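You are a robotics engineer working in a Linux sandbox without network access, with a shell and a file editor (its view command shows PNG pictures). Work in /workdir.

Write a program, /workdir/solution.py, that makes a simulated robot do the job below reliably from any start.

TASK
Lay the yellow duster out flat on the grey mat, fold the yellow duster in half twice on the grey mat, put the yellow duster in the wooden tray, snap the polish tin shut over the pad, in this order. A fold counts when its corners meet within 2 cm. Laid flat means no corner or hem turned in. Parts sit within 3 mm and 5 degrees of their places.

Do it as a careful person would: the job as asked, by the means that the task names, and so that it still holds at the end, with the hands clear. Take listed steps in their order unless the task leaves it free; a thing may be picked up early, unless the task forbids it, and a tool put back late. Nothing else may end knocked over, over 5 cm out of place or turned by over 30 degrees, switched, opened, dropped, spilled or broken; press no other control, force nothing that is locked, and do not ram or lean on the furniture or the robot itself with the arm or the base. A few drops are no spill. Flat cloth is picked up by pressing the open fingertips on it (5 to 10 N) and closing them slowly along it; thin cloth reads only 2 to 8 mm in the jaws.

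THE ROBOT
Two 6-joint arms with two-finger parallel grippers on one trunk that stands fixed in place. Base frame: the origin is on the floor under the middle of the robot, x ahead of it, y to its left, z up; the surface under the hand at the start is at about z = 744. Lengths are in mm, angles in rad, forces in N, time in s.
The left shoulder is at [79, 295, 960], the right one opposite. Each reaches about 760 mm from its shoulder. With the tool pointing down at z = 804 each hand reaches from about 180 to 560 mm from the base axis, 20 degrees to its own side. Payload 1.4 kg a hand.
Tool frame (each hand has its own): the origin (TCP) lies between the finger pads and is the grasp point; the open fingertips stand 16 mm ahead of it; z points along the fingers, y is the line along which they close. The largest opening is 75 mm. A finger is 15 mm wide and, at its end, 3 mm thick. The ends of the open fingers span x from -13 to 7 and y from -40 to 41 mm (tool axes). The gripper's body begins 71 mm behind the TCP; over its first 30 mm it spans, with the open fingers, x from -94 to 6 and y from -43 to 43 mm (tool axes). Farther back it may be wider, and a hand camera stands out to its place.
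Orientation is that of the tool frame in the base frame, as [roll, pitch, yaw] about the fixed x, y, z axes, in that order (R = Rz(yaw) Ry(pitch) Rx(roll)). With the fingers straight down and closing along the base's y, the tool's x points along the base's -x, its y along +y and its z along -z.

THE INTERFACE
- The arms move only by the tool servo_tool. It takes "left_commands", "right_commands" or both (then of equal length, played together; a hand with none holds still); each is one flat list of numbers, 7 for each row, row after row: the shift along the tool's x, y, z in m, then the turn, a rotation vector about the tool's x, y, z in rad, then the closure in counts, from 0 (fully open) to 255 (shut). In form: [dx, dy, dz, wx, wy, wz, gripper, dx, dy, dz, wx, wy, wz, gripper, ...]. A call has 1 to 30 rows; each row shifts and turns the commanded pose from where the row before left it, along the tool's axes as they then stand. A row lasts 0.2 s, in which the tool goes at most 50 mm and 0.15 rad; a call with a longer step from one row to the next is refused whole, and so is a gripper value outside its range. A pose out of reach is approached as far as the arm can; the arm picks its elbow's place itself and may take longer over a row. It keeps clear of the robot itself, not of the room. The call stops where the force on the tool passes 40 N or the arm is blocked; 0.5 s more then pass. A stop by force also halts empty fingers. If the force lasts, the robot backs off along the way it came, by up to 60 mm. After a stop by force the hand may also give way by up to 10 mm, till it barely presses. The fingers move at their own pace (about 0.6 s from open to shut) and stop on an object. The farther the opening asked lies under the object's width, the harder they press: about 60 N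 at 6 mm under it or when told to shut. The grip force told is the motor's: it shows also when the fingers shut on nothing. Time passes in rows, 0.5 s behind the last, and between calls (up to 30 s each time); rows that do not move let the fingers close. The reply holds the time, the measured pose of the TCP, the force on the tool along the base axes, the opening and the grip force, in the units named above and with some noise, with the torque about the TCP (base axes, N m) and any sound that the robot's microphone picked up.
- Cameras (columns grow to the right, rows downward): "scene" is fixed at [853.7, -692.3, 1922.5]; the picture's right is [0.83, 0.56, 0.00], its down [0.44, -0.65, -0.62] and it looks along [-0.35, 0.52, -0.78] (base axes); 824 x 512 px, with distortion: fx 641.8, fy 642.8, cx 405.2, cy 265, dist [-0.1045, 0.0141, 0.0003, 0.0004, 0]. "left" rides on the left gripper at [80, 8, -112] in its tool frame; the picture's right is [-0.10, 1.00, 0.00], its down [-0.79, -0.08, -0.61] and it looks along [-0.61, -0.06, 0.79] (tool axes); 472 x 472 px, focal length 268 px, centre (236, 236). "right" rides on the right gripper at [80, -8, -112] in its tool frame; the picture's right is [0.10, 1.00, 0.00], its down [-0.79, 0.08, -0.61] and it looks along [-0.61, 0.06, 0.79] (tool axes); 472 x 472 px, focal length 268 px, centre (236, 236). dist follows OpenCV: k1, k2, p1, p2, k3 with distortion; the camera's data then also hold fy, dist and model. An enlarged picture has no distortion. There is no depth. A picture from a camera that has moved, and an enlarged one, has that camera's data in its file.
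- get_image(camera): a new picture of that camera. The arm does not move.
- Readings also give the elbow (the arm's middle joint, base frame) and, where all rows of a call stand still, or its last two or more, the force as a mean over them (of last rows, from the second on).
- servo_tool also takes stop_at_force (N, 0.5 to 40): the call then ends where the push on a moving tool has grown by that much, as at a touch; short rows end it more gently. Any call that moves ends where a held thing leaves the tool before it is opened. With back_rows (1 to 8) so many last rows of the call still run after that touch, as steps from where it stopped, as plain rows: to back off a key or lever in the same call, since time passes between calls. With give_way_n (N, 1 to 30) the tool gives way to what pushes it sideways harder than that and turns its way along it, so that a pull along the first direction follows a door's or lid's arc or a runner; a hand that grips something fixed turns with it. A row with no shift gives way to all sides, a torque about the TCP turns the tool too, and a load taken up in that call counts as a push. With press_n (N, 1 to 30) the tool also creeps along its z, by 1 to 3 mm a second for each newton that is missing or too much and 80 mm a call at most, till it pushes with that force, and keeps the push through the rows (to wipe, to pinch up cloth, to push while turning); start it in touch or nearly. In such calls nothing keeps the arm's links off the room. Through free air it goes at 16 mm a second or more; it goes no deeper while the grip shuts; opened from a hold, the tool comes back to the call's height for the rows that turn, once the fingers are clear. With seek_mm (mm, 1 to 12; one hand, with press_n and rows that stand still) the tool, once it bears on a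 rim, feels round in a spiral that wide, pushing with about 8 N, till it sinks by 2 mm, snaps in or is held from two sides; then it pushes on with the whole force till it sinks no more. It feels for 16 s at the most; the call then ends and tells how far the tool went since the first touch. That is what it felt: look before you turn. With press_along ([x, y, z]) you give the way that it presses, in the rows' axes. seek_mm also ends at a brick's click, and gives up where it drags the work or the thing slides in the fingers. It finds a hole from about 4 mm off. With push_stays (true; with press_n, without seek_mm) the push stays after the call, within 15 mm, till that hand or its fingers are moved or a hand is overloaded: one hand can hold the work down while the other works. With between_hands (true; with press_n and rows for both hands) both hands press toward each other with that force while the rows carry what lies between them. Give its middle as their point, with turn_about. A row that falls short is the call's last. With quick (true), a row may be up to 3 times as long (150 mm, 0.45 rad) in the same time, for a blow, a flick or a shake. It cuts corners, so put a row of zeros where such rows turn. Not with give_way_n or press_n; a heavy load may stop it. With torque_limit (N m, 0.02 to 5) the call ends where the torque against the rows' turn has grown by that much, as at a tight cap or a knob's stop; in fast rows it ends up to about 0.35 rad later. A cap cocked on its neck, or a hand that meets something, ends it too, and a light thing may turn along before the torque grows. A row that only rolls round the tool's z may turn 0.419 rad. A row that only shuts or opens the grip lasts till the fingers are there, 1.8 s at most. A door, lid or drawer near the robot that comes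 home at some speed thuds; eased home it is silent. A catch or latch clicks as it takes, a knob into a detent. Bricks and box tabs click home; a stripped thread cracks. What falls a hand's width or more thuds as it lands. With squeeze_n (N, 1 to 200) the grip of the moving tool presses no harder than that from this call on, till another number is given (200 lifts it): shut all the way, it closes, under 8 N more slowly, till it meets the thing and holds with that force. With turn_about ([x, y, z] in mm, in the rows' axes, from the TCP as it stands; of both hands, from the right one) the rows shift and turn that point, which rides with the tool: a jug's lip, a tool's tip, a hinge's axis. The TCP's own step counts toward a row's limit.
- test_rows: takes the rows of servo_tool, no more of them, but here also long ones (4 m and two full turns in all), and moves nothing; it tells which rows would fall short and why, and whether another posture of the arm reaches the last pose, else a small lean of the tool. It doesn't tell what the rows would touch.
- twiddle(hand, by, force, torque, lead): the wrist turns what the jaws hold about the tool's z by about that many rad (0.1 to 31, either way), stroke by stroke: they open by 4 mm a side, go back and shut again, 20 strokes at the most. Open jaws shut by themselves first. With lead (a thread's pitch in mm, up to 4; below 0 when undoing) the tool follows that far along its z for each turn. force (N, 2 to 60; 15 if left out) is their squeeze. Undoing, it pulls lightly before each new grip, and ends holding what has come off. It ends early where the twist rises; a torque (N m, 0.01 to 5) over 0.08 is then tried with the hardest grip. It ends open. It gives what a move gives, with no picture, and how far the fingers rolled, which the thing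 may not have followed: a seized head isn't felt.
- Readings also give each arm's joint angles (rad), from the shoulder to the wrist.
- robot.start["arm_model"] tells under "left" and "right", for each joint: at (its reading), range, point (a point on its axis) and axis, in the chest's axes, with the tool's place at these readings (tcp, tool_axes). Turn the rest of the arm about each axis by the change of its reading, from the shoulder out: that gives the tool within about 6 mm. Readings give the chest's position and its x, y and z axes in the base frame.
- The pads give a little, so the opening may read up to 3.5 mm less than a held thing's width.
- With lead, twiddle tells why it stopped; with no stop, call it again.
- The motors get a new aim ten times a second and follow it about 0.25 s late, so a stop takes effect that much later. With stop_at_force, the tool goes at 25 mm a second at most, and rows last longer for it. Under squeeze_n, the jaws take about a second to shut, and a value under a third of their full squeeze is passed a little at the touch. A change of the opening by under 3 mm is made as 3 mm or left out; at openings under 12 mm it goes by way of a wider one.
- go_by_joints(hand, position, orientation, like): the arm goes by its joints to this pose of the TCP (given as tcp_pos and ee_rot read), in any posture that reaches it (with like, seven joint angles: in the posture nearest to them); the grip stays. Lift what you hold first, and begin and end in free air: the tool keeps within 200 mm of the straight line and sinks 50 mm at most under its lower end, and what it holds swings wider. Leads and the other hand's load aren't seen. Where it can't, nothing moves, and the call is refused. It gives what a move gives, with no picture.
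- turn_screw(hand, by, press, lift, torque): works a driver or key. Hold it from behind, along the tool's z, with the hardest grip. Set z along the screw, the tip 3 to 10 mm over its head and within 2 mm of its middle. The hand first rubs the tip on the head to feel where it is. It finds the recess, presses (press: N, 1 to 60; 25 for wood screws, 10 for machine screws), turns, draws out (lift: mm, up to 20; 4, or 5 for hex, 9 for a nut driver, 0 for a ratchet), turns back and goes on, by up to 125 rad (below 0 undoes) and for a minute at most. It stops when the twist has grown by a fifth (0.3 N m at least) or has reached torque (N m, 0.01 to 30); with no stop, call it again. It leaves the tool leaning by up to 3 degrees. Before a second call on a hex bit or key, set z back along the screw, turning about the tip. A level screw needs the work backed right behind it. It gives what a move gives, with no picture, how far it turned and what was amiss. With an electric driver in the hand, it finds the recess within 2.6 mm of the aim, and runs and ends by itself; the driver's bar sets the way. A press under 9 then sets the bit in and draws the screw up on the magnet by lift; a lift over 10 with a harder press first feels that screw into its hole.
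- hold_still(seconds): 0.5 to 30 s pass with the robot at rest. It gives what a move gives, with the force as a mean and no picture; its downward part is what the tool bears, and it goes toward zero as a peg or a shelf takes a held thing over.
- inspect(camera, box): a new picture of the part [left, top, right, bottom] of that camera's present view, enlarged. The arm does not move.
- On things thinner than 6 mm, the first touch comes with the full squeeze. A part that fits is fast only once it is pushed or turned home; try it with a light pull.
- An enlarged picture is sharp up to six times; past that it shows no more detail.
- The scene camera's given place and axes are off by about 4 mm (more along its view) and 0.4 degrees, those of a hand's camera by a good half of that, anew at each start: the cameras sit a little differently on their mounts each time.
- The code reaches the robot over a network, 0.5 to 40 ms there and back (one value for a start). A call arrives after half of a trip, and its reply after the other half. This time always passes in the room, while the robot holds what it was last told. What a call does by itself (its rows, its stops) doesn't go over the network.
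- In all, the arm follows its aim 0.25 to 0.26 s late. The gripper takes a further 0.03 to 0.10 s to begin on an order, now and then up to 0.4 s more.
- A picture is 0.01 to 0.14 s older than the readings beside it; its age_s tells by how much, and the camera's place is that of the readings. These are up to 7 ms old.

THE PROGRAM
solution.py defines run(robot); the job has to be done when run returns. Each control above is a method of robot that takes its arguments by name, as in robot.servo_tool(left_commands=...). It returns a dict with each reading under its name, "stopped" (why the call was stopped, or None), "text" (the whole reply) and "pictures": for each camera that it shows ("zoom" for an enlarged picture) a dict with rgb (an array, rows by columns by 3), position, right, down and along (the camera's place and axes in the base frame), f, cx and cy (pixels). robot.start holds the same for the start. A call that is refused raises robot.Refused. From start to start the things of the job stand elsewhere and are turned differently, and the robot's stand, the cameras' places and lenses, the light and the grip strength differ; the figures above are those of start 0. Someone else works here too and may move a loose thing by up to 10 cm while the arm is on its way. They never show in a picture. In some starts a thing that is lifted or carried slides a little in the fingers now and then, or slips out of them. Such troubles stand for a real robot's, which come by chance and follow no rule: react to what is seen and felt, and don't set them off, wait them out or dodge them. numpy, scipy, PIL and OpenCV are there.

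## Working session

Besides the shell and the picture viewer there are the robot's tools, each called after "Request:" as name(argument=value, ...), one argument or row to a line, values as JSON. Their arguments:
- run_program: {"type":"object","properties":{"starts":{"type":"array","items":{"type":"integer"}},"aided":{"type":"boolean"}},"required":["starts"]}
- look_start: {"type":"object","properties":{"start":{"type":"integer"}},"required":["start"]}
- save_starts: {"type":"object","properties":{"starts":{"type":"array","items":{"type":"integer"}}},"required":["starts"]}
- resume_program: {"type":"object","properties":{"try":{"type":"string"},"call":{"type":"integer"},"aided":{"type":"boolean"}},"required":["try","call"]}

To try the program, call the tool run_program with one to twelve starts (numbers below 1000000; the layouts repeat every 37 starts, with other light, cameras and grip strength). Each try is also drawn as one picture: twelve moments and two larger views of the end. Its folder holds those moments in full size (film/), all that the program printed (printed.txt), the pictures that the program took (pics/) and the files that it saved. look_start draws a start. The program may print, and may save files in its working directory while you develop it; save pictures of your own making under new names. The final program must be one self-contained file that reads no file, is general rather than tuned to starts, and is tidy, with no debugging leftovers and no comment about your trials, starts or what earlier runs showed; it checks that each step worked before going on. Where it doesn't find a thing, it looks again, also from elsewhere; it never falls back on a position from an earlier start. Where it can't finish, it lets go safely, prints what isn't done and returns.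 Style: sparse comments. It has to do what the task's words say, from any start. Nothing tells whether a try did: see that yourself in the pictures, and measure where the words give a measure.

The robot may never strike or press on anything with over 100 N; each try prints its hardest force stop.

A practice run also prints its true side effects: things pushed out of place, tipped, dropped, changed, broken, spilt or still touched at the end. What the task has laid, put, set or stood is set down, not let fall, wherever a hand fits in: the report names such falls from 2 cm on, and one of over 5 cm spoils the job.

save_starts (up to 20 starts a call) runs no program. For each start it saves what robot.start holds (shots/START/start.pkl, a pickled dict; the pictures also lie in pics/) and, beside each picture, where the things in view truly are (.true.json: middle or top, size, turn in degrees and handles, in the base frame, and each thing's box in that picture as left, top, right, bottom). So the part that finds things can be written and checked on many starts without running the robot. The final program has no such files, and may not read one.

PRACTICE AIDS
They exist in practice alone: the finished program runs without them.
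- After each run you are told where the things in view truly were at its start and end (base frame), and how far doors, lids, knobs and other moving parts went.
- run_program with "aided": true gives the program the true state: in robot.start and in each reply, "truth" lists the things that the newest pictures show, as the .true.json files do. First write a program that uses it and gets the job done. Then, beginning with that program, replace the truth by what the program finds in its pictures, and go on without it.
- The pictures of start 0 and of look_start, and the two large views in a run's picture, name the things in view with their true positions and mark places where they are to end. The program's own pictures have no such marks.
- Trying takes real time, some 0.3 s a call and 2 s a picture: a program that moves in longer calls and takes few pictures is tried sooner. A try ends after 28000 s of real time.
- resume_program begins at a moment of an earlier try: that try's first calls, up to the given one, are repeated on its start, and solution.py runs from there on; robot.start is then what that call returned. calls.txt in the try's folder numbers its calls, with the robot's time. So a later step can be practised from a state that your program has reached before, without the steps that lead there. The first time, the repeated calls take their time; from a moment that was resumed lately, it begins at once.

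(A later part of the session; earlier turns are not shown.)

```bash
cd /workdir; cat src/50_hands.py src/70_tin.py src/80_run.py
```

```text
# ---------------------------------------------------------------- pinching and carrying cloth

class Pinch:
    """Where the inner fingertip bears, the way to the outer one and the gap between them.

    The inner fingertip stays in its place as they close, unless the pinch is even.
    """

    def __init__(self, inner, out, gap, even=False, play=0.45, facing=None, thickness=0):
        self.out, self.gap, self.play, self.facing, self.thickness = out, gap, play, facing, thickness
        self.centre = inner + out * gap / 2
        self.slide = 0 if even else gap / 2


def tip_pinch(tip, other=None):
    """A corner is pinched along the hem that leads to the other point; any other tip across the rim."""
    if other is None or tip.quality < 0.55:
        return Pinch(tip.point + 38 * tip.inward, -tip.inward, 44)
    sign = 1 if across(tip.inward) @ (other - tip.point) > 0 else -1
    along, side = (toward(heading(tip.inward) + way * sign * tip.angle / 2) for way in (1, -1))
    return Pinch(tip.point + 8 * side + 32 * along, -along, 40)


def hem_pinch(corner, along, back, facing):
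    """A pinch across the hem that runs along from a corner, with both fingertips on the cloth."""
    return Pinch(corner + HEM_INSET * along + HEM_BITE * back, -back, 42, play=0.15, facing=facing)


def even_pinch(centre, out, facing=None, gap=40):
    return Pinch(centre - out * gap / 2, out, gap, even=True, facing=facing)


HEM_INSET, HEM_BITE = 10.0, 51.0


class Hands:
    """The two hands at work on cloth."""

    def __init__(self, bench):
        self.bench, self.rig = bench, bench.rig
        self.outer, self.bite = {}, {}
        self.force = variant('force', [8, 14])

    def pose_for(self, hand, pinch, near=None):
        """A pose with both fingertips on the mat, or None."""
        rig, tip = self.rig, at(pinch.centre, MAT_Z)
        square = heading(pinch.out) + np.pi / 2
        near = next(azimuth for azimuth in (near, pinch.facing, bearing(hand, tip) / 2) if azimuth is not None)

        def cost(flip, swing, tilt):
            return 1.5 * abs(swing) + abs(tilt - 0.05) + 0.5 * abs(wrap(square + flip + swing - near))

        options = itertools.product((0, np.pi), np.linspace(-pinch.play, pinch.play, 7), np.arange(-0.5, 0.66, 0.05))
        for flip, swing, tilt in sorted(options, key=lambda option: cost(*option)):
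            R = tool(square + flip + swing, tilt)
            if rig.reaches(hand, tip, R) and rig.reaches(hand, tip + 60 * UP, R, 0.02) and self.bench.clears(tip, R):
                return tip + at(toward(square + flip + swing), 0) * np.clip(40 * tilt - 3, -8, 4), R
        return None

    def poses_for(self, pinches):
        """A pose for each hand's pinch, or None if the hands cannot take them together."""
        poses = {hand: self.pose_for(hand, pinch) for hand, pinch in pinches.items()}
        return poses if all(poses.values()) and (len(poses) < 2 or clearance(poses) > 55) else None

    def hover(self, poses, height):
        self.rig.go({hand: [(tip + max(height, 130) * UP, R, OPEN), (tip + height * UP, R, OPEN)]
                     for hand, (tip, R) in poses.items()}, rest=1)

    def holds(self, hand):
        return self.rig.grip[hand] > 250 and self.rig.gap(hand) > 1.0

    def uneven(self, hand, about=np.zeros(3)):
        """From -1 to 1, which fingertip bears the load."""
        rig = self.rig
        R, force = rig.pose(hand)[1], rig.force(hand)
        torque = 1000 * rig.torque(hand) - np.cross(R @ about, force)
        return torque @ R[:, 0] / max(force[2], 6) / (rig.gap(hand) / 2 + 3)

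    def level(self, hand, force=8):
        """Rocks the hand until both fingertips bear alike."""
        last = 0
        for _ in range(5):
            R, uneven = self.rig.pose(hand)[1], self.uneven(hand)
            note('   uneven', float(uneven), 'slope', float(57.3 * R[2, 1]), 'outer', float(-self.outer[hand] * uneven), float(-57.3 * self.outer[hand] * R[2, 1]))
            if abs(uneven) < 0.5:
                return
            crossed = last * uneven < 0
            rock = np.sign(uneven) * (0.011 if crossed else 0.022)
            self.bench.press(hand, (None, R @ turn([rock, 0, 0]), None), rows=2, force=force)
            if crossed:
                return
            last = uneven

    def sloped(self, hand, R, thickness, gap):
        """R, rocked so that the outer fingertip is on the mat while the inner one is on the cloth."""
        return R @ turn([self.outer[hand] * np.clip(thickness / (gap + 3), -0.2, 0.2), 0, 0])

    def gather(self, hand, thickness):
        """Closes in steps, rocking and moving the hand so that the inner fingertip pins the layers and stays put."""
        rig = self.rig
        (start, R), wide, out, lead = rig.pose(hand), rig.gap(hand), self.outward(hand), 3.0
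        R = self.sloped(hand, R, -thickness, wide)
        for gap in (*np.linspace(wide, 13, 4)[1:], 0):
            lag = (wide - max(gap, 4)) / 2 + (rig.tip(hand) - start) @ out
            turned = self.sloped(hand, R, thickness, (gap + rig.gap(hand)) / 2)
            self.bench.press(hand, [(rig.tip(hand) - lead * out, turned, None),
                                    (rig.tip(hand) - (lead + lag) * out, None, closure(gap))], rows=2, force=self.force)
            lag = (wide - rig.gap(hand)) / 2 + (rig.tip(hand) - start) @ out
            uneven = self.uneven(hand, TIP)
            note('   gather', rig.gap(hand), 'lead', float(lead), 'lag', float(lag), 'slope', float(-57.3 * self.outer[hand] * rig.pose(hand)[1][2, 1]), 'outer', float(-self.outer[hand] * uneven))
            R = R @ turn([0.012 * np.clip(uneven - 0.2 * self.outer[hand], -1, 1), 0, 0])
            lead = np.clip(lead + 0.5 * lag, 0, 6)

    def alight(self, hand, pinch, pose):
        """Sets the open fingertips down."""
        tip, R = pose
        self.outer[hand], self.bite[hand] = np.sign(R[:2, 1] @ pinch.out), pinch.gap
        for height in (30, 6):
            self.rig.move({hand: (tip + height * UP, self.sloped(hand, R, pinch.thickness, pinch.gap), closure(pinch.gap))}, step=30)
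        self.bench.touch(hand, self.force if pinch.thickness else 8)

    def nip(self, hand, pinch, pose):
        """Presses the open fingertips on the cloth and closes them along it."""
        rig = self.rig
        tip, R = pose
        self.alight(hand, pinch, pose)
        err = rig.tip(hand) - tip #dev
        self.level(hand, self.force if pinch.thickness else 8)
        if pinch.thickness:
            self.gather(hand, pinch.thickness)
        else:
            self.bench.press(hand, (rig.tip(hand) - self.outward(hand) * pinch.slide, None, SHUT), rows=7)
        for _ in range(2):
            if rig.grip[hand] < SHUT:
                self.bench.press(hand, (None, None, SHUT), rows=3)
        if rig.grip[hand] < SHUT or rig.gap(hand) > 4:
            rig.move({hand: (None, None, SHUT)})
        note('NIP', hand, '=>', rig.gap(hand), 'at', tip[:2], 'err', err, 'att', attitude(hand, tip, R) * 57.3)
        return self.holds(hand)

    def grasp(self, hand, aim):
        """From the hover, pinches where aim(attempt) sees fit, until the cloth is caught."""
        rig = self.rig
        hover = rig.pose(hand)
        for attempt in range(3):
            pinch = aim(attempt)
            pose = self.pose_for(hand, pinch, attitude(hand, *hover)[2])
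            if pose is None:
                break
            if self.nip(hand, pinch, pose):
                return
            rig.move({hand: [(rig.tip(hand) + 20 * UP, None, None), (*hover, OPEN)]}, rest=1)
        raise Setback('the fingers do not catch the duster')

    def lift(self, hands, height):
        self.rig.go({hand: (at(self.rig.tip(hand), MAT_Z + height), None, None) for hand in hands})
        self.confirm(hands)

    def confirm(self, hands):
        if not all(map(self.holds, hands)):
            raise Setback('the duster slipped out of the fingers')

    def span(self):
        return norm(self.rig.tip(LEFT) - self.rig.tip(RIGHT))

    def stretch(self, most, step=26):
        """Draws the hands apart until the cloth is taut; tells their distance."""
        rig = self.rig
        for _ in range(16):
            self.confirm(HANDS)
            apart = unit(rig.tip(RIGHT) - rig.tip(LEFT))
            pull = (rig.force(LEFT) - rig.force(RIGHT)) @ apart / 2
            if pull > 3 or self.span() > most:
                break
            size = step if pull < 1.5 else step / 2
            rig.move({hand: (rig.tip(hand) + share * size * apart, None, None)
                      for hand, share in zip(HANDS, (-0.35, 0.65))})
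        note('stretch', self.span(), float(pull))
        return self.span() - min(3 * max(pull, 0), 14)

    def carry(self, stance, stops, **options):
        """Takes the hands through (x, y, height) in the work frame; stance holds each one's (offset, R)."""
        work = self.bench.work
        self.rig.go({hand: [(at(work.world(vec(x, y) + offset), MAT_Z + height), R, None) for x, y, height in stops]
                     for hand, (offset, R) in stance.items()}, **options)
        self.confirm(stance)

    def outward(self, hand):
        return at(unit(self.rig.pose(hand)[1][:2, 1]), 0) * self.outer[hand]

    def withdraw(self, hands):
        rig = self.rig
        rig.move({hand: (rig.tip(hand) - 80 * rig.pose(hand)[1][:, 2], None, None) for hand in hands})

    def let_go(self, hands, gap=36, shift=0):
        """Opens just above the table; with a shift, the outer fingertip gives way to the cloth."""
        rig = self.rig
        rig.move({hand: (rig.tip(hand) + shift * self.outward(hand), None, closure(gap)) for hand in hands}, rows=3)
        self.withdraw(hands)

    def smooth_out(self):
        """Opens while pressing, so that the outer fingertips draw the pinched ridge flat."""
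        rig = self.rig
        for hand in HANDS:
            self.bench.touch(hand, 6)
        rig.move({hand: (rig.tip(hand) + (self.bite[hand] / 2 + 12) * self.outward(hand), None, closure(self.bite[hand] + 4))
                  for hand in HANDS}, rows=7, press_n=6)
        self.withdraw(HANDS)

    def smooth(self, hand, point, out, slack):
        """Sets the fingertips on both sides of a pleat by the rim and spreads them."""
        rig = self.rig
        pinch = Pinch(point - 48 * out, out, 40, play=0.3)
        pose = self.pose_for(hand, pinch)
        if pose:
            self.hover({hand: pose}, 60)
            self.alight(hand, pinch, pose)
            self.level(hand)
            self.bench.press(hand, (rig.tip(hand) + slack / 2 * self.outward(hand), None, closure(40 + slack)), rows=6)
            rig.move({hand: (rig.tip(hand) + 90 * UP, None, None)})

    def prodding(self, hand, point, azimuths):
        """The steepest way for the shut fingers to touch the point, or None."""
        tip = at(point, MAT_Z)
        ways = [self.rig.leaned(hand, tip, tool(azimuth)) for azimuth in azimuths]
        return next((R for R in ways if self.rig.reaches(hand, tip, R) and self.bench.clears(tip, R)), None)

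    def pat(self, hand, point, out, R):
        """Combs a curled corner outward and presses it down."""
        rig = self.rig
        start = point - 52 * out
        rig.go({hand: [(at(start, MAT_Z + height), R, closure(2)) for height in (50, 14)]}, step=30)
        level = self.bench.touch(hand, 5)
        rig.settle({hand: (at(start, level + 7), R, None)})
        rig.move({hand: (at(point - 22 * out, level + 6), R, None)}, step=12)
        note('   comb', rig.tip(hand) - at(point, level), rig.force(hand))
        rig.move({hand: (at(point + 3 * out, level + 5), R, None)}, step=12)
        note('   comb', rig.tip(hand) - at(point, level), rig.force(hand))
        rig.move({hand: [(rig.tip(hand) + 20 * UP, R, None), (at(point - 10 * out, level + 20), R, None), (at(point - 10 * out, level + 8), R, None)]})
        self.bench.touch(hand, 8)
        self.bench.press(hand, (rig.tip(hand) + at(8 * out, 0), None, None), rows=2)
        rig.move({hand: [(rig.tip(hand) + height * UP, None, None) for height in (15, 90)]})

    def give_back(self):
        """Lowers whatever cloth is still held onto the mat, and lets go."""
        rig = self.rig
        holding = [hand for hand in HANDS if self.holds(hand)]
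        for hand in set(HANDS) - set(holding):
            rig.move({hand: (None, None, closure(max(rig.gap(hand), 30)))})
            self.bench.park([hand])
        if holding:
            middle = np.mean([rig.tip(hand) for hand in holding], axis=0)
            place = at(self.bench.mat.world(np.clip(self.bench.mat.local(middle), -60, 60)), middle[2])
            place[0] = np.clip(place[0], 380, 520)
            if middle[2] < MAT_Z + 25:
                place = middle
            over = {hand: rig.tip(hand) + place - middle for hand in holding}
            rig.move({hand: [(tip, None, None), (at(tip, MAT_Z + 12), None, None)] for hand, tip in over.items()})
            self.let_go(holding)


# ---------------------------------------------------------------- the polish tin

class Round:
    """An upright round thing; its colour shows on its top and as far as the skirt reaches down from it."""

    def __init__(self, name, radius, height, colour, skirt=0):
        self.name, self.radius, self.height, self.colour, self.skirt = name, radius, height, colour, skirt

    def match(self, view, guess, top, reach, cell, band):
        """The place within reach of the guess where the thing's outline shows best, and how well (at most 1)."""
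        eye = view.position
        shrink = (eye[2] - top) / (eye[2] - top + self.skirt)
        foot = (eye[:2] - guess) * (1 - shrink)
        small = Grid(Frame((0, 0), 0), cell * np.ceil((self.radius + norm(foot) + band) / cell), cell)
        beyond = np.min([np.linalg.norm(small.points - share * foot, axis=2) - self.radius * (1 + share * (shrink - 1))
                         for share in np.linspace(0, 1, 7)], axis=0)
        kernel = (np.clip(-beyond / cell, -0.5, 0.5) * (abs(beyond) < band)).astype(np.float32)
        kernel /= 2 * np.where(kernel > 0, kernel[kernel > 0].sum(), -kernel[kernel < 0].sum())
        grid = Grid(Frame(guess, 0), reach + small.ticks[-1], cell)
        signs = np.where(view.hidden & ~self.colour(view), 0, 2.0 * self.colour(view) - 1)
        score = cv2.matchTemplate(np.nan_to_num(view.sample(signs, grid.level(top))), kernel, cv2.TM_CCORR)
        _, best, _, cells = cv2.minMaxLoc(score)
        return grid.place(np.add(cells, len(kernel) // 2)), best

    def locate(self, view, guess, foot=TABLE_Z, reach=120):
        """The thing's centre, and how well it shows there."""
        top = foot + self.height
        centre, _ = self.match(view, guess, top, reach, 2, 14)
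        centre, _ = self.match(view, centre, top, 10, 1, 8)
        note('  locate', self.name, *self.match(view, centre, top, 4, 0.25, 5))
        return self.match(view, centre, top, 4, 0.25, 5)


POLISH_LEVEL, SHUT_LEVEL = 26, 35
PAD = Round('pad', 18.3, 17, View.cream, 4)
PAD_IN_TIN = Round('pad', 18.3, POLISH_LEVEL + 17, View.cream, 4)
HELD_PAD = Round('pad', 17.5, 17, lambda view: view.cream(-0.35), 15)
LID = Round('lid', 27.8, 13, View.crimson, 13)
TIN = Round('tin', 24.6, 46, View.inside_tin)


class Tin:
    """Putting the pad into the tin and the lid on it, with the left hand."""

    def __init__(self, bench):
        self.bench, self.rig = bench, bench.rig
        self.sag, self.taken_from, self.holds_tried = 0.0, None, []

    def find(self, *things):
        """Where these things stand."""
        bench, rig = self.bench, self.rig
        best = {thing: (None, 0.28) for thing in things}
        for spot, height in (((-170, 410), 420), ((-90, 480), 380), ((-150, 250), 380), ((60, 450), 440), ((0, 100), 440)):
            rig.go({LEFT: bench.overlook(LEFT, bench.mat.world(spot), height)}, rest=1)
            view = rig.look(LEFT)
            keep(self, 'over', view)
            for thing in things:
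                best[thing] = max(best[thing], thing.locate(view, bench.mat.world(spot), reach=260), key=lambda found: found[1])
            if all(score > 0.55 for _, score in best.values()):
                break
        for thing, (place, _) in best.items():
            if place is None:
                raise Setback(f'the {thing.name} is not in sight')
        return [place for place, _ in best.values()]

    def orientation(self, place, goal, opening):
        """A hold that suits both places and leaves the fingers the most room beside the first."""
        rig = self.rig
        view = rig.look(LEFT)
        taken = ~(view.green() | view.grey())

        def crowding(azimuth):
            spots = [at(Frame(place, azimuth).world((ahead, side * (opening / 2 + out))), TABLE_Z + 14)
                     for ahead in (-8, 3, 14) for side in (-1, 1) for out in (0, 5, 10, 20)]
            return np.nanmean(np.r_[view.sample(taken, np.array([spots]))[0], 0])

        def repeats(azimuth):
            return sum(norm(place - spot) < 15 and abs(azimuth - old) < 0.35 for spot, old in self.holds_tried)

        costs = {azimuth: 8 * crowding(azimuth) + 0.4 * abs(azimuth - bearing(LEFT, place)) + repeats(azimuth)
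                 for azimuth in np.arange(-1.9, 1.9, 0.1)}
        options = itertools.product(costs, np.arange(-0.4, 0.75, 0.1), (0, 10))
        for azimuth, tilt, leeway in sorted(options, key=lambda o: costs[o[0]] + 4 * abs(o[1]) + o[2]):
            R = tool(azimuth, tilt)
            if all(rig.fits(LEFT, tip, R, leeway=leeway) for point in (place, goal)
                   for tip in (at(point, TABLE_Z), at(point, TABLE_Z + 85), self.beside(point, TABLE_Z + 108, R))):
                note('orientation', azimuth, tilt, leeway)
                self.holds_tried.append((place, azimuth))
                return R
        raise Setback('the tin or its parts are out of reach')

    def beside(self, place, z, R):
        """Where the fingertips, and what they hold, do not hide the place from the hand's camera."""
        return at(place + unit(-R[:2, 0]) * max(45 + 100 * R[2, 0], 0), z)

    def close_look(self, thing, place, R, foot=TABLE_Z):
        """Hovers beside the thing until it is seen to stay where it is."""
        rig = self.rig
        for _ in range(4):
            over = self.beside(place, max(foot + thing.height + 62, TABLE_Z + 85), R)
            if not rig.fits(LEFT, over, R, 0, 14):
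                break
            rig.go({LEFT: (over, R, None)}, rest=1)
            view = rig.look(LEFT)
            keep(self, thing.name, view)
            before, (place, score) = place, thing.locate(view, place, foot)
            if score < 0.45:
                break
            if norm(place - before) < 15:
                return place, view
        raise Setback(f'the {thing.name} is not where it was')

    def pick(self, thing, place, R, opening, rise, squeeze):
        """Takes a thing from the table; tells where its foot's middle lies from the fingertips."""
        rig = self.rig
        rig.move({LEFT: (None, None, closure(opening))})
        place, _ = self.close_look(thing, place, R)
        rig.go({LEFT: [(at(place, TABLE_Z + 60), R, None), (at(place, TABLE_Z + 26), R, None)]}, step=30)
        rig.settle({LEFT: (at(place, TABLE_Z + 8), R, None)}, 1)
        table = self.bench.touch(LEFT)
        note('touch', thing.name, rig.tip(LEFT), rig.force(LEFT), place)
        if table > TABLE_Z + 7:
            raise Setback(f'the fingers do not get round the {thing.name}')
        rig.settle({LEFT: (at(place, table + rise), R, None)}, 1)
        rig.move({LEFT: (None, None, SHUT)}, rows=2, squeeze_n=squeeze)
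        self.sag, self.taken_from = table - TABLE_Z, rig.pose(LEFT)
        self.confirm(thing)
        note('held', thing.name, rig.gap(LEFT), at(place, table) - rig.tip(LEFT))
        return at(place, table) - rig.tip(LEFT)

    def confirm(self, thing):
        if not -14 < self.rig.gap(LEFT) - 2 * thing.radius < 6:
            raise Setback(f'the {thing.name} is not in the fingers')

    def in_hand(self, thing, offset, view):
        """How far the held thing is seen from the offset at which it was taken, in the tool's axes."""
        tip, R = self.rig.pose(LEFT)
        centre, score = thing.locate(view, (tip + offset)[:2], (tip + offset)[2], 24)
        return at(centre - (tip + offset)[:2], 0) @ R * (score > 0.25)

    def bring_over(self, thing, offset, tin, R, level):
        """Brings the held thing's foot over the tin, to this level."""
        for height in (TIN.height + 18, level):
            self.rig.settle({LEFT: (at(tin, TABLE_Z + self.sag + height) - offset, R, None)}, 0.7)
        self.confirm(thing)

    def release(self, gap):
        rig = self.rig
        rig.move({LEFT: (None, None, closure(gap))}, rows=2)
        rig.go({LEFT: (rig.tip(LEFT) + 50 * UP, None, None)}, step=22)
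        self.taken_from = None

    def put_pad(self):
        """Lets the pad go in the tin's mouth, which is too narrow for the fingers to open in."""
        rig = self.rig
        pad, tin = self.find(PAD, TIN)
        R = self.orientation(pad, tin, 58)
        if norm(pad - tin) > 30:
            offset = self.pick(PAD, pad, R, 58, 8, 10)
            rig.go({LEFT: (at(rig.tip(LEFT), TABLE_Z + 85), R, None)}, step=30)
            tin, view = self.close_look(TIN, tin, R)
            self.confirm(PAD)
            offset += at(R @ (self.in_hand(HELD_PAD, offset, view) / 2 - [1.3, 0, 0]), 0)
            self.bring_over(PAD, offset, tin, R, TIN.height + 2.5 + offset[2])
            note('PAD down', rig.tip(LEFT), rig.force(LEFT), lidstate(R, 'round pad'))
            under, score = TIN.locate(rig.look(LEFT), tin, reach=20)
            if score < 0.25 or norm(under - tin) > 9:
                raise Setback('the tin is not under the pad')
            self.release(50)
        tin, view = self.close_look(TIN, tin, R)
        pad, score = PAD_IN_TIN.locate(view, tin, reach=30)
        note('PAD in', lidstate(R, 'round pad'), score)
        if score < 0.5 or norm(pad - tin) > 10:
            raise Setback('the pad does not lie in the tin')

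    def put_lid(self):
        rig = self.rig
        lid, tin = self.find(LID, PAD_IN_TIN)
        R = self.orientation(lid, tin, FULL_GAP)
        offset = self.pick(LID, lid, R, FULL_GAP, 2, 200)
        seen = self.in_hand(LID, offset, rig.look(LEFT))
        rig.go({LEFT: (at(rig.tip(LEFT), TABLE_Z + 85), R, None)}, step=30)
        tin, view = self.close_look(TIN, tin, R)
        self.confirm(LID)
        note('in hand', seen, self.in_hand(LID, offset, view))
        if norm(self.in_hand(LID, offset, view) - seen) > 3.5:
            raise Setback('the lid has slid in the fingers')
        offset += at(R @ [0.6, seen[1] / 2, 0], 0)
        self.bring_over(LID, offset, tin, R, TIN.height + 5)
        note('LID over', rig.tip(LEFT), lidstate(R))
        for force in (6, 13, 20):
            self.bench.press(LEFT, rows=7, force=force)
            level = rig.tip(LEFT)[2] + offset[2] - self.sag - TABLE_Z
            note('LID', force, 'level', float(level), rig.force(LEFT), lidstate(R))
            if level < SHUT_LEVEL + 3:
                break
        if not SHUT_LEVEL - 8 < level < SHUT_LEVEL + 6:
            raise Setback('the lid does not go onto the tin')
        self.release(FULL_GAP)
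        self.press_home(tin, R)

    def press_home(self, tin, R):
        """Presses on the lid's middle; its height tells whether it is home."""
        rig = self.rig
        lid, _ = self.close_look(LID, tin, R, TABLE_Z + SHUT_LEVEL)
        top = TABLE_Z + self.sag + SHUT_LEVEL + LID.height
        rig.go({LEFT: (at(lid, top + 40), R, closure(24))}, step=30)
        rig.settle({LEFT: (at(lid, top + 12), R, None)}, 1)
        self.bench.touch(LEFT)
        self.bench.press(LEFT, rows=8, force=30)
        proud = rig.tip(LEFT)[2] - top
        note('LID pressed', float(proud), rig.force(LEFT), lidstate(R))
        rig.go({LEFT: (at(lid, top + 70), R, None)}, step=25)
        if not -11 < proud < -0.5:
            raise Setback('the lid does not sit on the tin')

    def give_back(self):
        """Sets down whatever is still held where it was taken from."""
        rig = self.rig
        if self.taken_from and rig.gap(LEFT) > 15:
            tip, R = self.taken_from
            high = max(rig.tip(LEFT)[2], TABLE_Z + 85 * (norm((tip - rig.tip(LEFT))[:2]) > 10))
            rig.go({LEFT: [(at(rig.tip(LEFT), high), None, None), (at(tip, high), R, None), (tip + 14 * UP, R, None)]}, step=30)
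            self.bench.touch(LEFT, 5)
            self.release(min(rig.gap(LEFT) + 24, FULL_GAP))
        self.taken_from = None
        rig.move({LEFT: (at(rig.tip(LEFT), max(rig.tip(LEFT)[2], 860)), None, None)})
        self.bench.park([LEFT])


# ---------------------------------------------------------------- the job

def tried(times, step, recover):
    """Runs a step until it works."""
    for left in reversed(range(times)):
        try:
            return step()
        except Setback as setback:
            note('SETBACK', setback)
            recover()
            if not left:
                raise


class Job:
    STEPS = ('laying the duster out', 'folding it', 'putting it in the tray', 'putting the pad in the tin',
             'snapping the tin shut')

    def __init__(self, robot):
        self.bench, self.done = Bench(robot), 0

    def get_ready(self):
        self.bench.find_mat()
        self.bench.calibrate()

    def do_duster(self):
        duster = Duster(self.bench)

        def whole():
            self.done = 0
            outline = duster.spread(ROUNDS)
            self.done = 1
            outline = duster.fold_twice(duster.fold_once(outline))
            self.done = 2
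            duster.stow(outline)
            self.done = 3

        tried(TIMES, whole, duster.hands.give_back)

    def do_tin(self):
        tin = Tin(self.bench)
        self.bench.park([RIGHT])
        for step in (tin.put_pad, tin.put_lid):
            tried(5, step, tin.give_back)
            self.done += 1


def run(robot):
    job = Job(robot)
    try:
        tried(2, job.get_ready, job.bench.park)
        job.do_duster()
        job.do_tin()
        print('Done.')
    except (Setback, robot.Refused) as trouble:
        print(f'Not done: {", ".join(Job.STEPS[job.done:])} ({trouble}).')
    with contextlib.suppress(Setback, robot.Refused):
        job.bench.park()
```

```bash
cd /workdir; cat src/60_duster.py | head -290
```

```text
# ---------------------------------------------------------------- the duster

NEAR_EDGE, RIGHT_EDGE, FAR_EDGE, LEFT_EDGE = range(4)
TRAY_SIDE, TRAY_INSIDE, TRAY_RIM = 240.0, 226.0, 770.0
SIDEWAYS = {LEFT: 1, RIGHT: -1}
FACING = {LEFT: -np.pi / 2, RIGHT: None}


class Duster:
    """Spreading, folding and stowing the duster. Places are in the work frame, which is square with the mat."""

    def __init__(self, bench):
        self.bench, self.rig, self.hands = bench, bench.rig, Hands(bench)
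        self.mat_x, self.mat_y = bench.work.local(bench.mat.origin)
        self.near = self.mat_x - MAT_HALF[0]
        self.front = np.clip(290, self.near + 12, self.near + 110)
        self.middle = np.clip(0, self.mat_y - 58, self.mat_y + 58)
        self.chance = np.random.default_rng(0)

    def look(self, *cameras, besides=()):
        bench = self.bench
        views = [bench.scene_view() if camera == SCENE else bench.sighted(camera) for camera in cameras]
        outline = Outline(bench.mat, [*besides, *views])
        show(self.bench, outline)
        return outline

    def survey(self, x=150):
        spots = {hand: self.bench.work.world((self.front + x, self.middle + 110 * side)) for hand, side in SIDEWAYS.items()}
        self.rig.go({hand: self.bench.overlook(hand, spot) for hand, spot in spots.items()}, rest=1)
        outline = self.look(SCENE, *HANDS)
        if outline.sure.mean() < 0.97 and outline.area > 0.9 * SIDE ** 2:
            hidden = outline.rim[~outline.sure]
            spots = {hand: max(hidden, key=lambda point: side * point[1]) for hand, side in SIDEWAYS.items()}
            hand = min(HANDS, key=lambda hand: norm(spots[hand] - ARM_BASE[hand][:2]))
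            self.bench.park(set(HANDS) - {hand})
            self.rig.go({hand: self.bench.overlook(hand, (spots[hand] + outline.centre) / 2 - [70, 0])}, rest=1)
            outline = self.look(SCENE, hand, besides=outline.views)
        return outline

    def approach(self, poses, outline, height=70):
        """Hovers over the poses and makes sure that the duster still lies as it did."""
        if not poses:
            raise Setback('the duster is out of reach')
        self.hands.hover(poses, height)
        close = self.look(SCENE, *poses)
        if close.strayed(outline) > 12:
            raise Setback('the duster has been moved')
        return close

    def corners_seen(self, camera, *guesses):
        """These corners as the camera sees them now."""
        points = [tip.point for tip in self.look(camera).tips() if tip.angle < 2.1]
        return [min(points + [guess], key=lambda point: 18 if point is guess else norm(point - guess)) for guess in guesses]

    def stance(self, span, y):
        """The hands side by side, each turned as the line between them is, as far as its wrist allows."""
        rig, work = self.rig, self.bench.work
        turned = wrap(work.yaw + np.pi / 2 - heading(rig.tip(LEFT) - rig.tip(RIGHT)))
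        stance = {}
        for hand, side in SIDEWAYS.items():
            ahead = bearing(hand, work.world((380, y + side * span / 2)))
            azimuth = np.clip(attitude(hand, *rig.pose(hand))[2] + turned, max(ahead, 0) - 1.6, min(ahead, 0) + 1.6)
            stance[hand] = vec(0, side * span / 2), tool(azimuth)
        return stance

    def square_stance(self, span):
        """The hands side by side, closing across the line between them."""
        rig, yaw = self.rig, self.bench.work.yaw
        return {hand: (vec(0, side * span / 2), tool(yaw + np.pi / 2 * np.sign(wrap(attitude(hand, *rig.pose(hand))[2] - yaw))))
                for hand, side in SIDEWAYS.items()}

    # spreading

    def spread(self, rounds):
        """Hangs the duster from its nearest tips and trails it over the mat until a whole hem shows, then lays it out."""
        lays, spans = 0, [0]
        for count in range(rounds):
            try:
                outline = self.survey()
                if lays:
                    outline = self.tidy(outline)
                    if self.lies_flat(outline):
                        return outline
                note('SURVEY', *flatness(self, outline))
                tips = [tip for tip in outline.tips() if self.bench.on_mat(tip.point + 15 * tip.inward, (4, 6))]
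                hem = self.near_hem(outline, tips) if lays < 2 else None
                lays = lays + 1 if hem else 0
                if hem:
                    self.lay_out(hem, outline)
                    continue
                pair = self.choose_pair(outline, tips, 0.03 * min(max(count - 4, 0), 8), 1.75 if spans[-1] or not count else 0)
                spans.append(norm(pair[LEFT][0].point - pair[RIGHT][0].point) if pair else 0)
                if len(spans) > 3 and np.ptp(spans[-3:]) < 40 and max(spans[-3:]) < SIDE - 20:
                    spans[-1] = 0
                if spans[-1]:
                    self.trail(pair, outline)
                else:
                    self.fetch(outline, tips, high=count > 0)
            except Setback as setback:
                note('SETBACK', setback)
                self.hands.give_back()
        raise Setback('the duster does not lie flat')

    def lies_flat(self, outline):
        shape = Rectangle(outline, self.bench.work)
        return shape.dent < 13 and shape.misfit(SIDE, SIDE) < 12 and self.bench.on_mat(shape.corners, -4)

    def tidy(self, outline):
        """Pats down the far corners of a duster that is nearly flat, and smooths its near hem."""
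        for attempt in range(4):
            shape = Rectangle(outline, self.bench.work)
            if outline.area < 0.9 * SIDE ** 2 or shape.dent > 36:
                break
            note('SURVEY', *flatness(self, outline))
            middle, along = shape.middle(FAR_EDGE)
            side, depth = Frame(middle, heading(along)).local(outline.rim).T
            slack = np.where((depth > 270) & (abs(side) < 160) & outline.sure, SIDE - depth, 0)
            curled = {hand: index for hand, index in zip(HANDS, (3, 2))
                      if not attempt or attempt < 2 and outline.distance(shape.corners[index]) > 9}
            if slack.max() < 9 and not curled:
                break
            for hand, index in curled.items():
                self.pat_corner(hand, shape.corners[index], shape.inward(index))
            if slack.max() >= 9:
                point = outline.rim[slack.argmax()]
                hand = LEFT if point[1] > -60 else RIGHT
                note('SMOOTH', hand, float(slack.max()), point)
                self.bench.park(set(HANDS) - {hand})
                self.hands.smooth(hand, point, across(along), min(slack.max() + 8, 34))
            outline = self.survey()
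        return outline

    def pat_corner(self, hand, corner, inward):
        out, ahead = -unit(inward.sum(0)), bearing(hand, corner)
        R = self.hands.prodding(hand, corner, (ahead, ahead + SIDEWAYS[hand] * np.pi / 2))
        note('PAT', hand, corner, R is not None and np.degrees(attitude(hand, corner, R)))
        if R is not None:
            self.rig.go({hand: [(at(corner - 45 * out, MAT_Z + height), R, closure(2)) for height in (150, 70)]}, rest=1)
            self.hands.pat(hand, self.look(hand).corner(corner, inward), out, R)
            peek(self.rig, hand, 'patted', at(corner, 750), half=60)
            self.bench.park([hand])

    def near_hem(self, outline, tips):
        """Each hand's corner, if a whole hem lies straight on the near side."""
        work = self.bench.work
        for left, right in itertools.permutations([tip for tip in tips if tip.angle < 2.2], 2):
            line = right.point - left.point
            hem = Frame(left.point, heading(line))
            along, back = hem.local(outline.rim).T
            front = (along > 20) & (along < norm(line) - 20) & (back < 60)
            if abs(norm(line) - SIDE + 10) < 26 and hem.y @ work.x > 0.8 and front.any() and abs(back[front]).max() < 24:
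                sides = along[(back > 30) & (back < 70)]
                if len(sides) and abs(sides.min()) < 24 and abs(sides.max() - norm(line)) < 24:
                    return {hand: outline.corner(tip.point, np.array([side * hem.x, hem.y]))
                            for tip, (hand, side) in zip((left, right), SIDEWAYS.items())}
        return None

    def lay_out(self, corners, outline):
        """Flings the duster out by its near corners and draws it onto the mat."""
        hands, front, y = self.hands, self.front, self.middle
        note('LAY out')
        hem = Frame(corners[LEFT], heading(corners[RIGHT] - corners[LEFT]))
        self.approach(hands.poses_for({hand: hem_pinch(corners[hand], side * hem.x, hem.y, FACING[hand])
                                       for hand, side in SIDEWAYS.items()}), outline)
        for hand, side in SIDEWAYS.items():
            edges = np.array([side * hem.x, hem.y])
            hands.grasp(hand, lambda _: hem_pinch(self.look(hand).corner(corners[hand], edges), *edges, FACING[hand]))
        hands.lift(HANDS, 60)
        stance = self.square_stance(SIDE - 2 * HEM_INSET + 13)
        hands.carry(stance, [(500, y, 365)], rest=3)
        snap(self, 'taut')
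        fling = ((590, 370), (675, 370), (715, 355), (680, 285), (600, 195), (front + 190, 130))
        hands.carry(stance, [(x, y, height) for x, height in fling], quick=True)
        hands.carry(stance, [(front + HEM_BITE + x, y, height) for x, height in ((26, 50), (-4, 22), (8, 6))], step=40)
        hands.smooth_out()

    def choose_pair(self, outline, tips, whim, least):
        """The two tips that most likely are neighbouring corners and that the hands can take together."""
        ahead = outline.rim @ self.bench.work.x

        def worth(tip):
            x = tip.point @ self.bench.work.x
            return tip.quality + min(ahead.max() - x, 220) / 400 + 0.3 * (x < ahead.min() + 25) * (tip.angle < 2.3)

        def merit(left, right):
            return (worth(left) + worth(right) + 0.7 * (left.link(right) + right.link(left))
                    + np.interp(norm(left.point - right.point), (170, 340, 420), (0, 0.3, -0.2)) + self.chance.normal(0, whim))

        def uncrossed(left, right):
            forward, aside = left.point - right.point
            return np.hypot(forward, aside) > 170 and aside > (60 if forward < 0 else -0.15 * forward)

        pairs = [(merit(*pair), *pair) for pair in itertools.permutations(tips, 2) if uncrossed(*pair)]
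        for score, left, right in sorted(pairs, key=lambda pair: -pair[0])[:20]:
            for others in ((right.point, left.point), (None, None)):
                choice = dict(zip(HANDS, zip((left, right), others)))
                if score > least and self.hands.poses_for({hand: tip_pinch(*aim) for hand, aim in choice.items()}):
                    note('LAY pair', round(score, 2), left.point, right.point, 'q', float(left.quality), float(right.quality), 'links', float(left.link(right)), float(right.link(left)), others[0] is not None)
                    return choice
        return None

    def take_tips(self, choice, outline):
        """Pinches each hand's (tip, other point) where a close look shows it."""
        close = self.approach(self.hands.poses_for({hand: tip_pinch(*aim) for hand, aim in choice.items()}), outline)
        for hand, (tip, other) in choice.items():
            def aim(attempt):
                tips = (self.look(SCENE, hand) if attempt else close).tips()
                seen = min(tips + [tip], key=lambda found: norm(found.point - tip.point) + 25 * (found is tip))
                seen.quality = tip.quality
                pinch = tip_pinch(seen, other if attempt < 2 else None)
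                return pinch if self.hands.pose_for(hand, pinch) else tip_pinch(tip, other)

            self.hands.grasp(hand, aim)
        self.hands.lift(choice, 70)

    def trail(self, choice, outline):
        """Hangs the duster from two tips and draws it away over the mat, so that its free corners lie nearest."""
        hands = self.hands
        self.take_tips(choice, outline)
        span = hands.span()
        y = min(self.middle, self.mat_y + 215 - span / 2)
        hands.carry(self.stance(span - 5, y), [(480, y, 380)])
        span = hands.stretch(430)
        snap(self, 'taut')
        y, hem = min(self.middle, self.mat_y + 205 - span / 2), max(self.front + 20, 335)
        stance, stops = self.stance(span, y), np.array([(-75, 385), (-60, 335), (100, 215), (275, 135), (285, 14)])
        hands.carry(stance, [(hem + x, y, height) for x, height in stops])
        ahead, aside = self.bench.work.local(self.look(SCENE, *HANDS).rim).T
        length, over = hem + 285 - ahead.min(), aside[ahead < ahead.min() + 120].max() - self.mat_y - MAT_HALF[1]
        note('TRAILED', float(length), float(over))
        if length < 210 or over > 0:
            stops = np.maximum(np.vstack([(240, 330), stops]) * np.clip(length + 70, 180, 350) / 350, [-60, 14])
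            hands.carry(stance, [(hem + x, y - np.clip(over + 30, 0, 100), height) for x, height in stops])
        hands.let_go(HANDS)

    def fetch(self, outline, tips, high):
        """Draws the duster across the mat by one tip, to where both hands can get at it."""
        rig, hands, work = self.rig, self.hands, self.bench.work
        goal = work.world((max(self.front, 330) + 130, self.middle - 20))
        way = unit(goal - outline.centre) if norm(goal - outline.centre) > 40 else -work.y
        aims = [(hand, tip) for tip in tips or outline.tips() for hand in HANDS if hands.pose_for(hand, tip_pinch(tip))]
        if not aims:
            raise Setback('the duster is out of reach')
        if high:
            hand, tip = max(aims, key=lambda aim: aim[1].quality + 0.2 * (aim[0] == RIGHT) - aim[1].point[0] / 500
                            + self.chance.normal(0, 0.1))
        else:
            hand, tip = max(aims, key=lambda aim: aim[1].point @ way + 60 * ((aim[0] == RIGHT) == (way[1] < 0)))
        note('FETCH', hand, high, tip.point)
        self.bench.park(set(HANDS) - {hand})
        self.take_tips({hand: (tip, None)}, outline)
        if high:
            x, side = max(self.front + 50, 350), -SIDEWAYS[hand]
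            stops = [(x + 60, 0, 400), (x, 150, 400), (x + 50, -40, 200), (x + 130, -190, 70), (x + 140, -200, 12)]
            hands.carry({hand: (vec(0, 0), tool(0))}, [(x, self.mat_y + side * y, height) for x, y, height in stops])
        else:
            end = self.bench.mat.local(rig.tip(hand)[:2] + goal - outline.centre + 80 * way)
            end = self.bench.mat.world(np.clip(end, -190, 190))
            end[0] = np.clip(end[0], 340, 580)
            rig.go({hand: [(at(end, MAT_Z + height), None, None) for height in (70, 12)]})
        hands.let_go([hand])

    # folding

    def fold_once(self, outline):
        """Lifts the duster by the middles of its sides and trails both halves away from the crease."""
        hands, work = self.hands, self.bench.work
        flat = Rectangle(outline, work)
        note('FLAT', *flatness(self, outline))
        self.flat = true('yellow duster') #dev
        sides = {LEFT: flat.corners[[0, 3]], RIGHT: flat.corners[[1, 2]]}

        def pinch(hand, near, far):
            out = unit(near - far)
            return even_pinch((near + far) / 2 + SIDEWAYS[hand] * 12 * across(out), out, FACING[hand])

        self.approach(hands.poses_for({hand: pinch(hand, *sides[hand]) for hand in HANDS}), outline, 140)
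        for hand in HANDS:
            hands.grasp(hand, lambda _: pinch(hand, *self.corners_seen(hand, *sides[hand])))
        hands.lift(HANDS, 200)
        stance = self.square_stance(SIDE - 2 * 12 + 5)
        crease, y = max(self.near + 16, 300), np.clip(-205, self.mat_y - 62, self.mat_y + 62)
        hands.carry(stance, [(crease + 280, y, 200)], rest=3)
        snap(self, 'half')
        stops = [(265, 160), (205, 130), (60, 40), (30, 16), (16, 7)]
        hands.carry(stance, [(crease + x, y, height) for x, height in stops], step=36)
        hands.let_go(HANDS, 30, 14)
        outline = self.survey(crease + 85 - self.front)
        strip = Rectangle(outline, work)
        note('STRIP', 'lengths', strip.lengths, 'dent', float(strip.dent), 'flat was', flat.lengths, measure())
```

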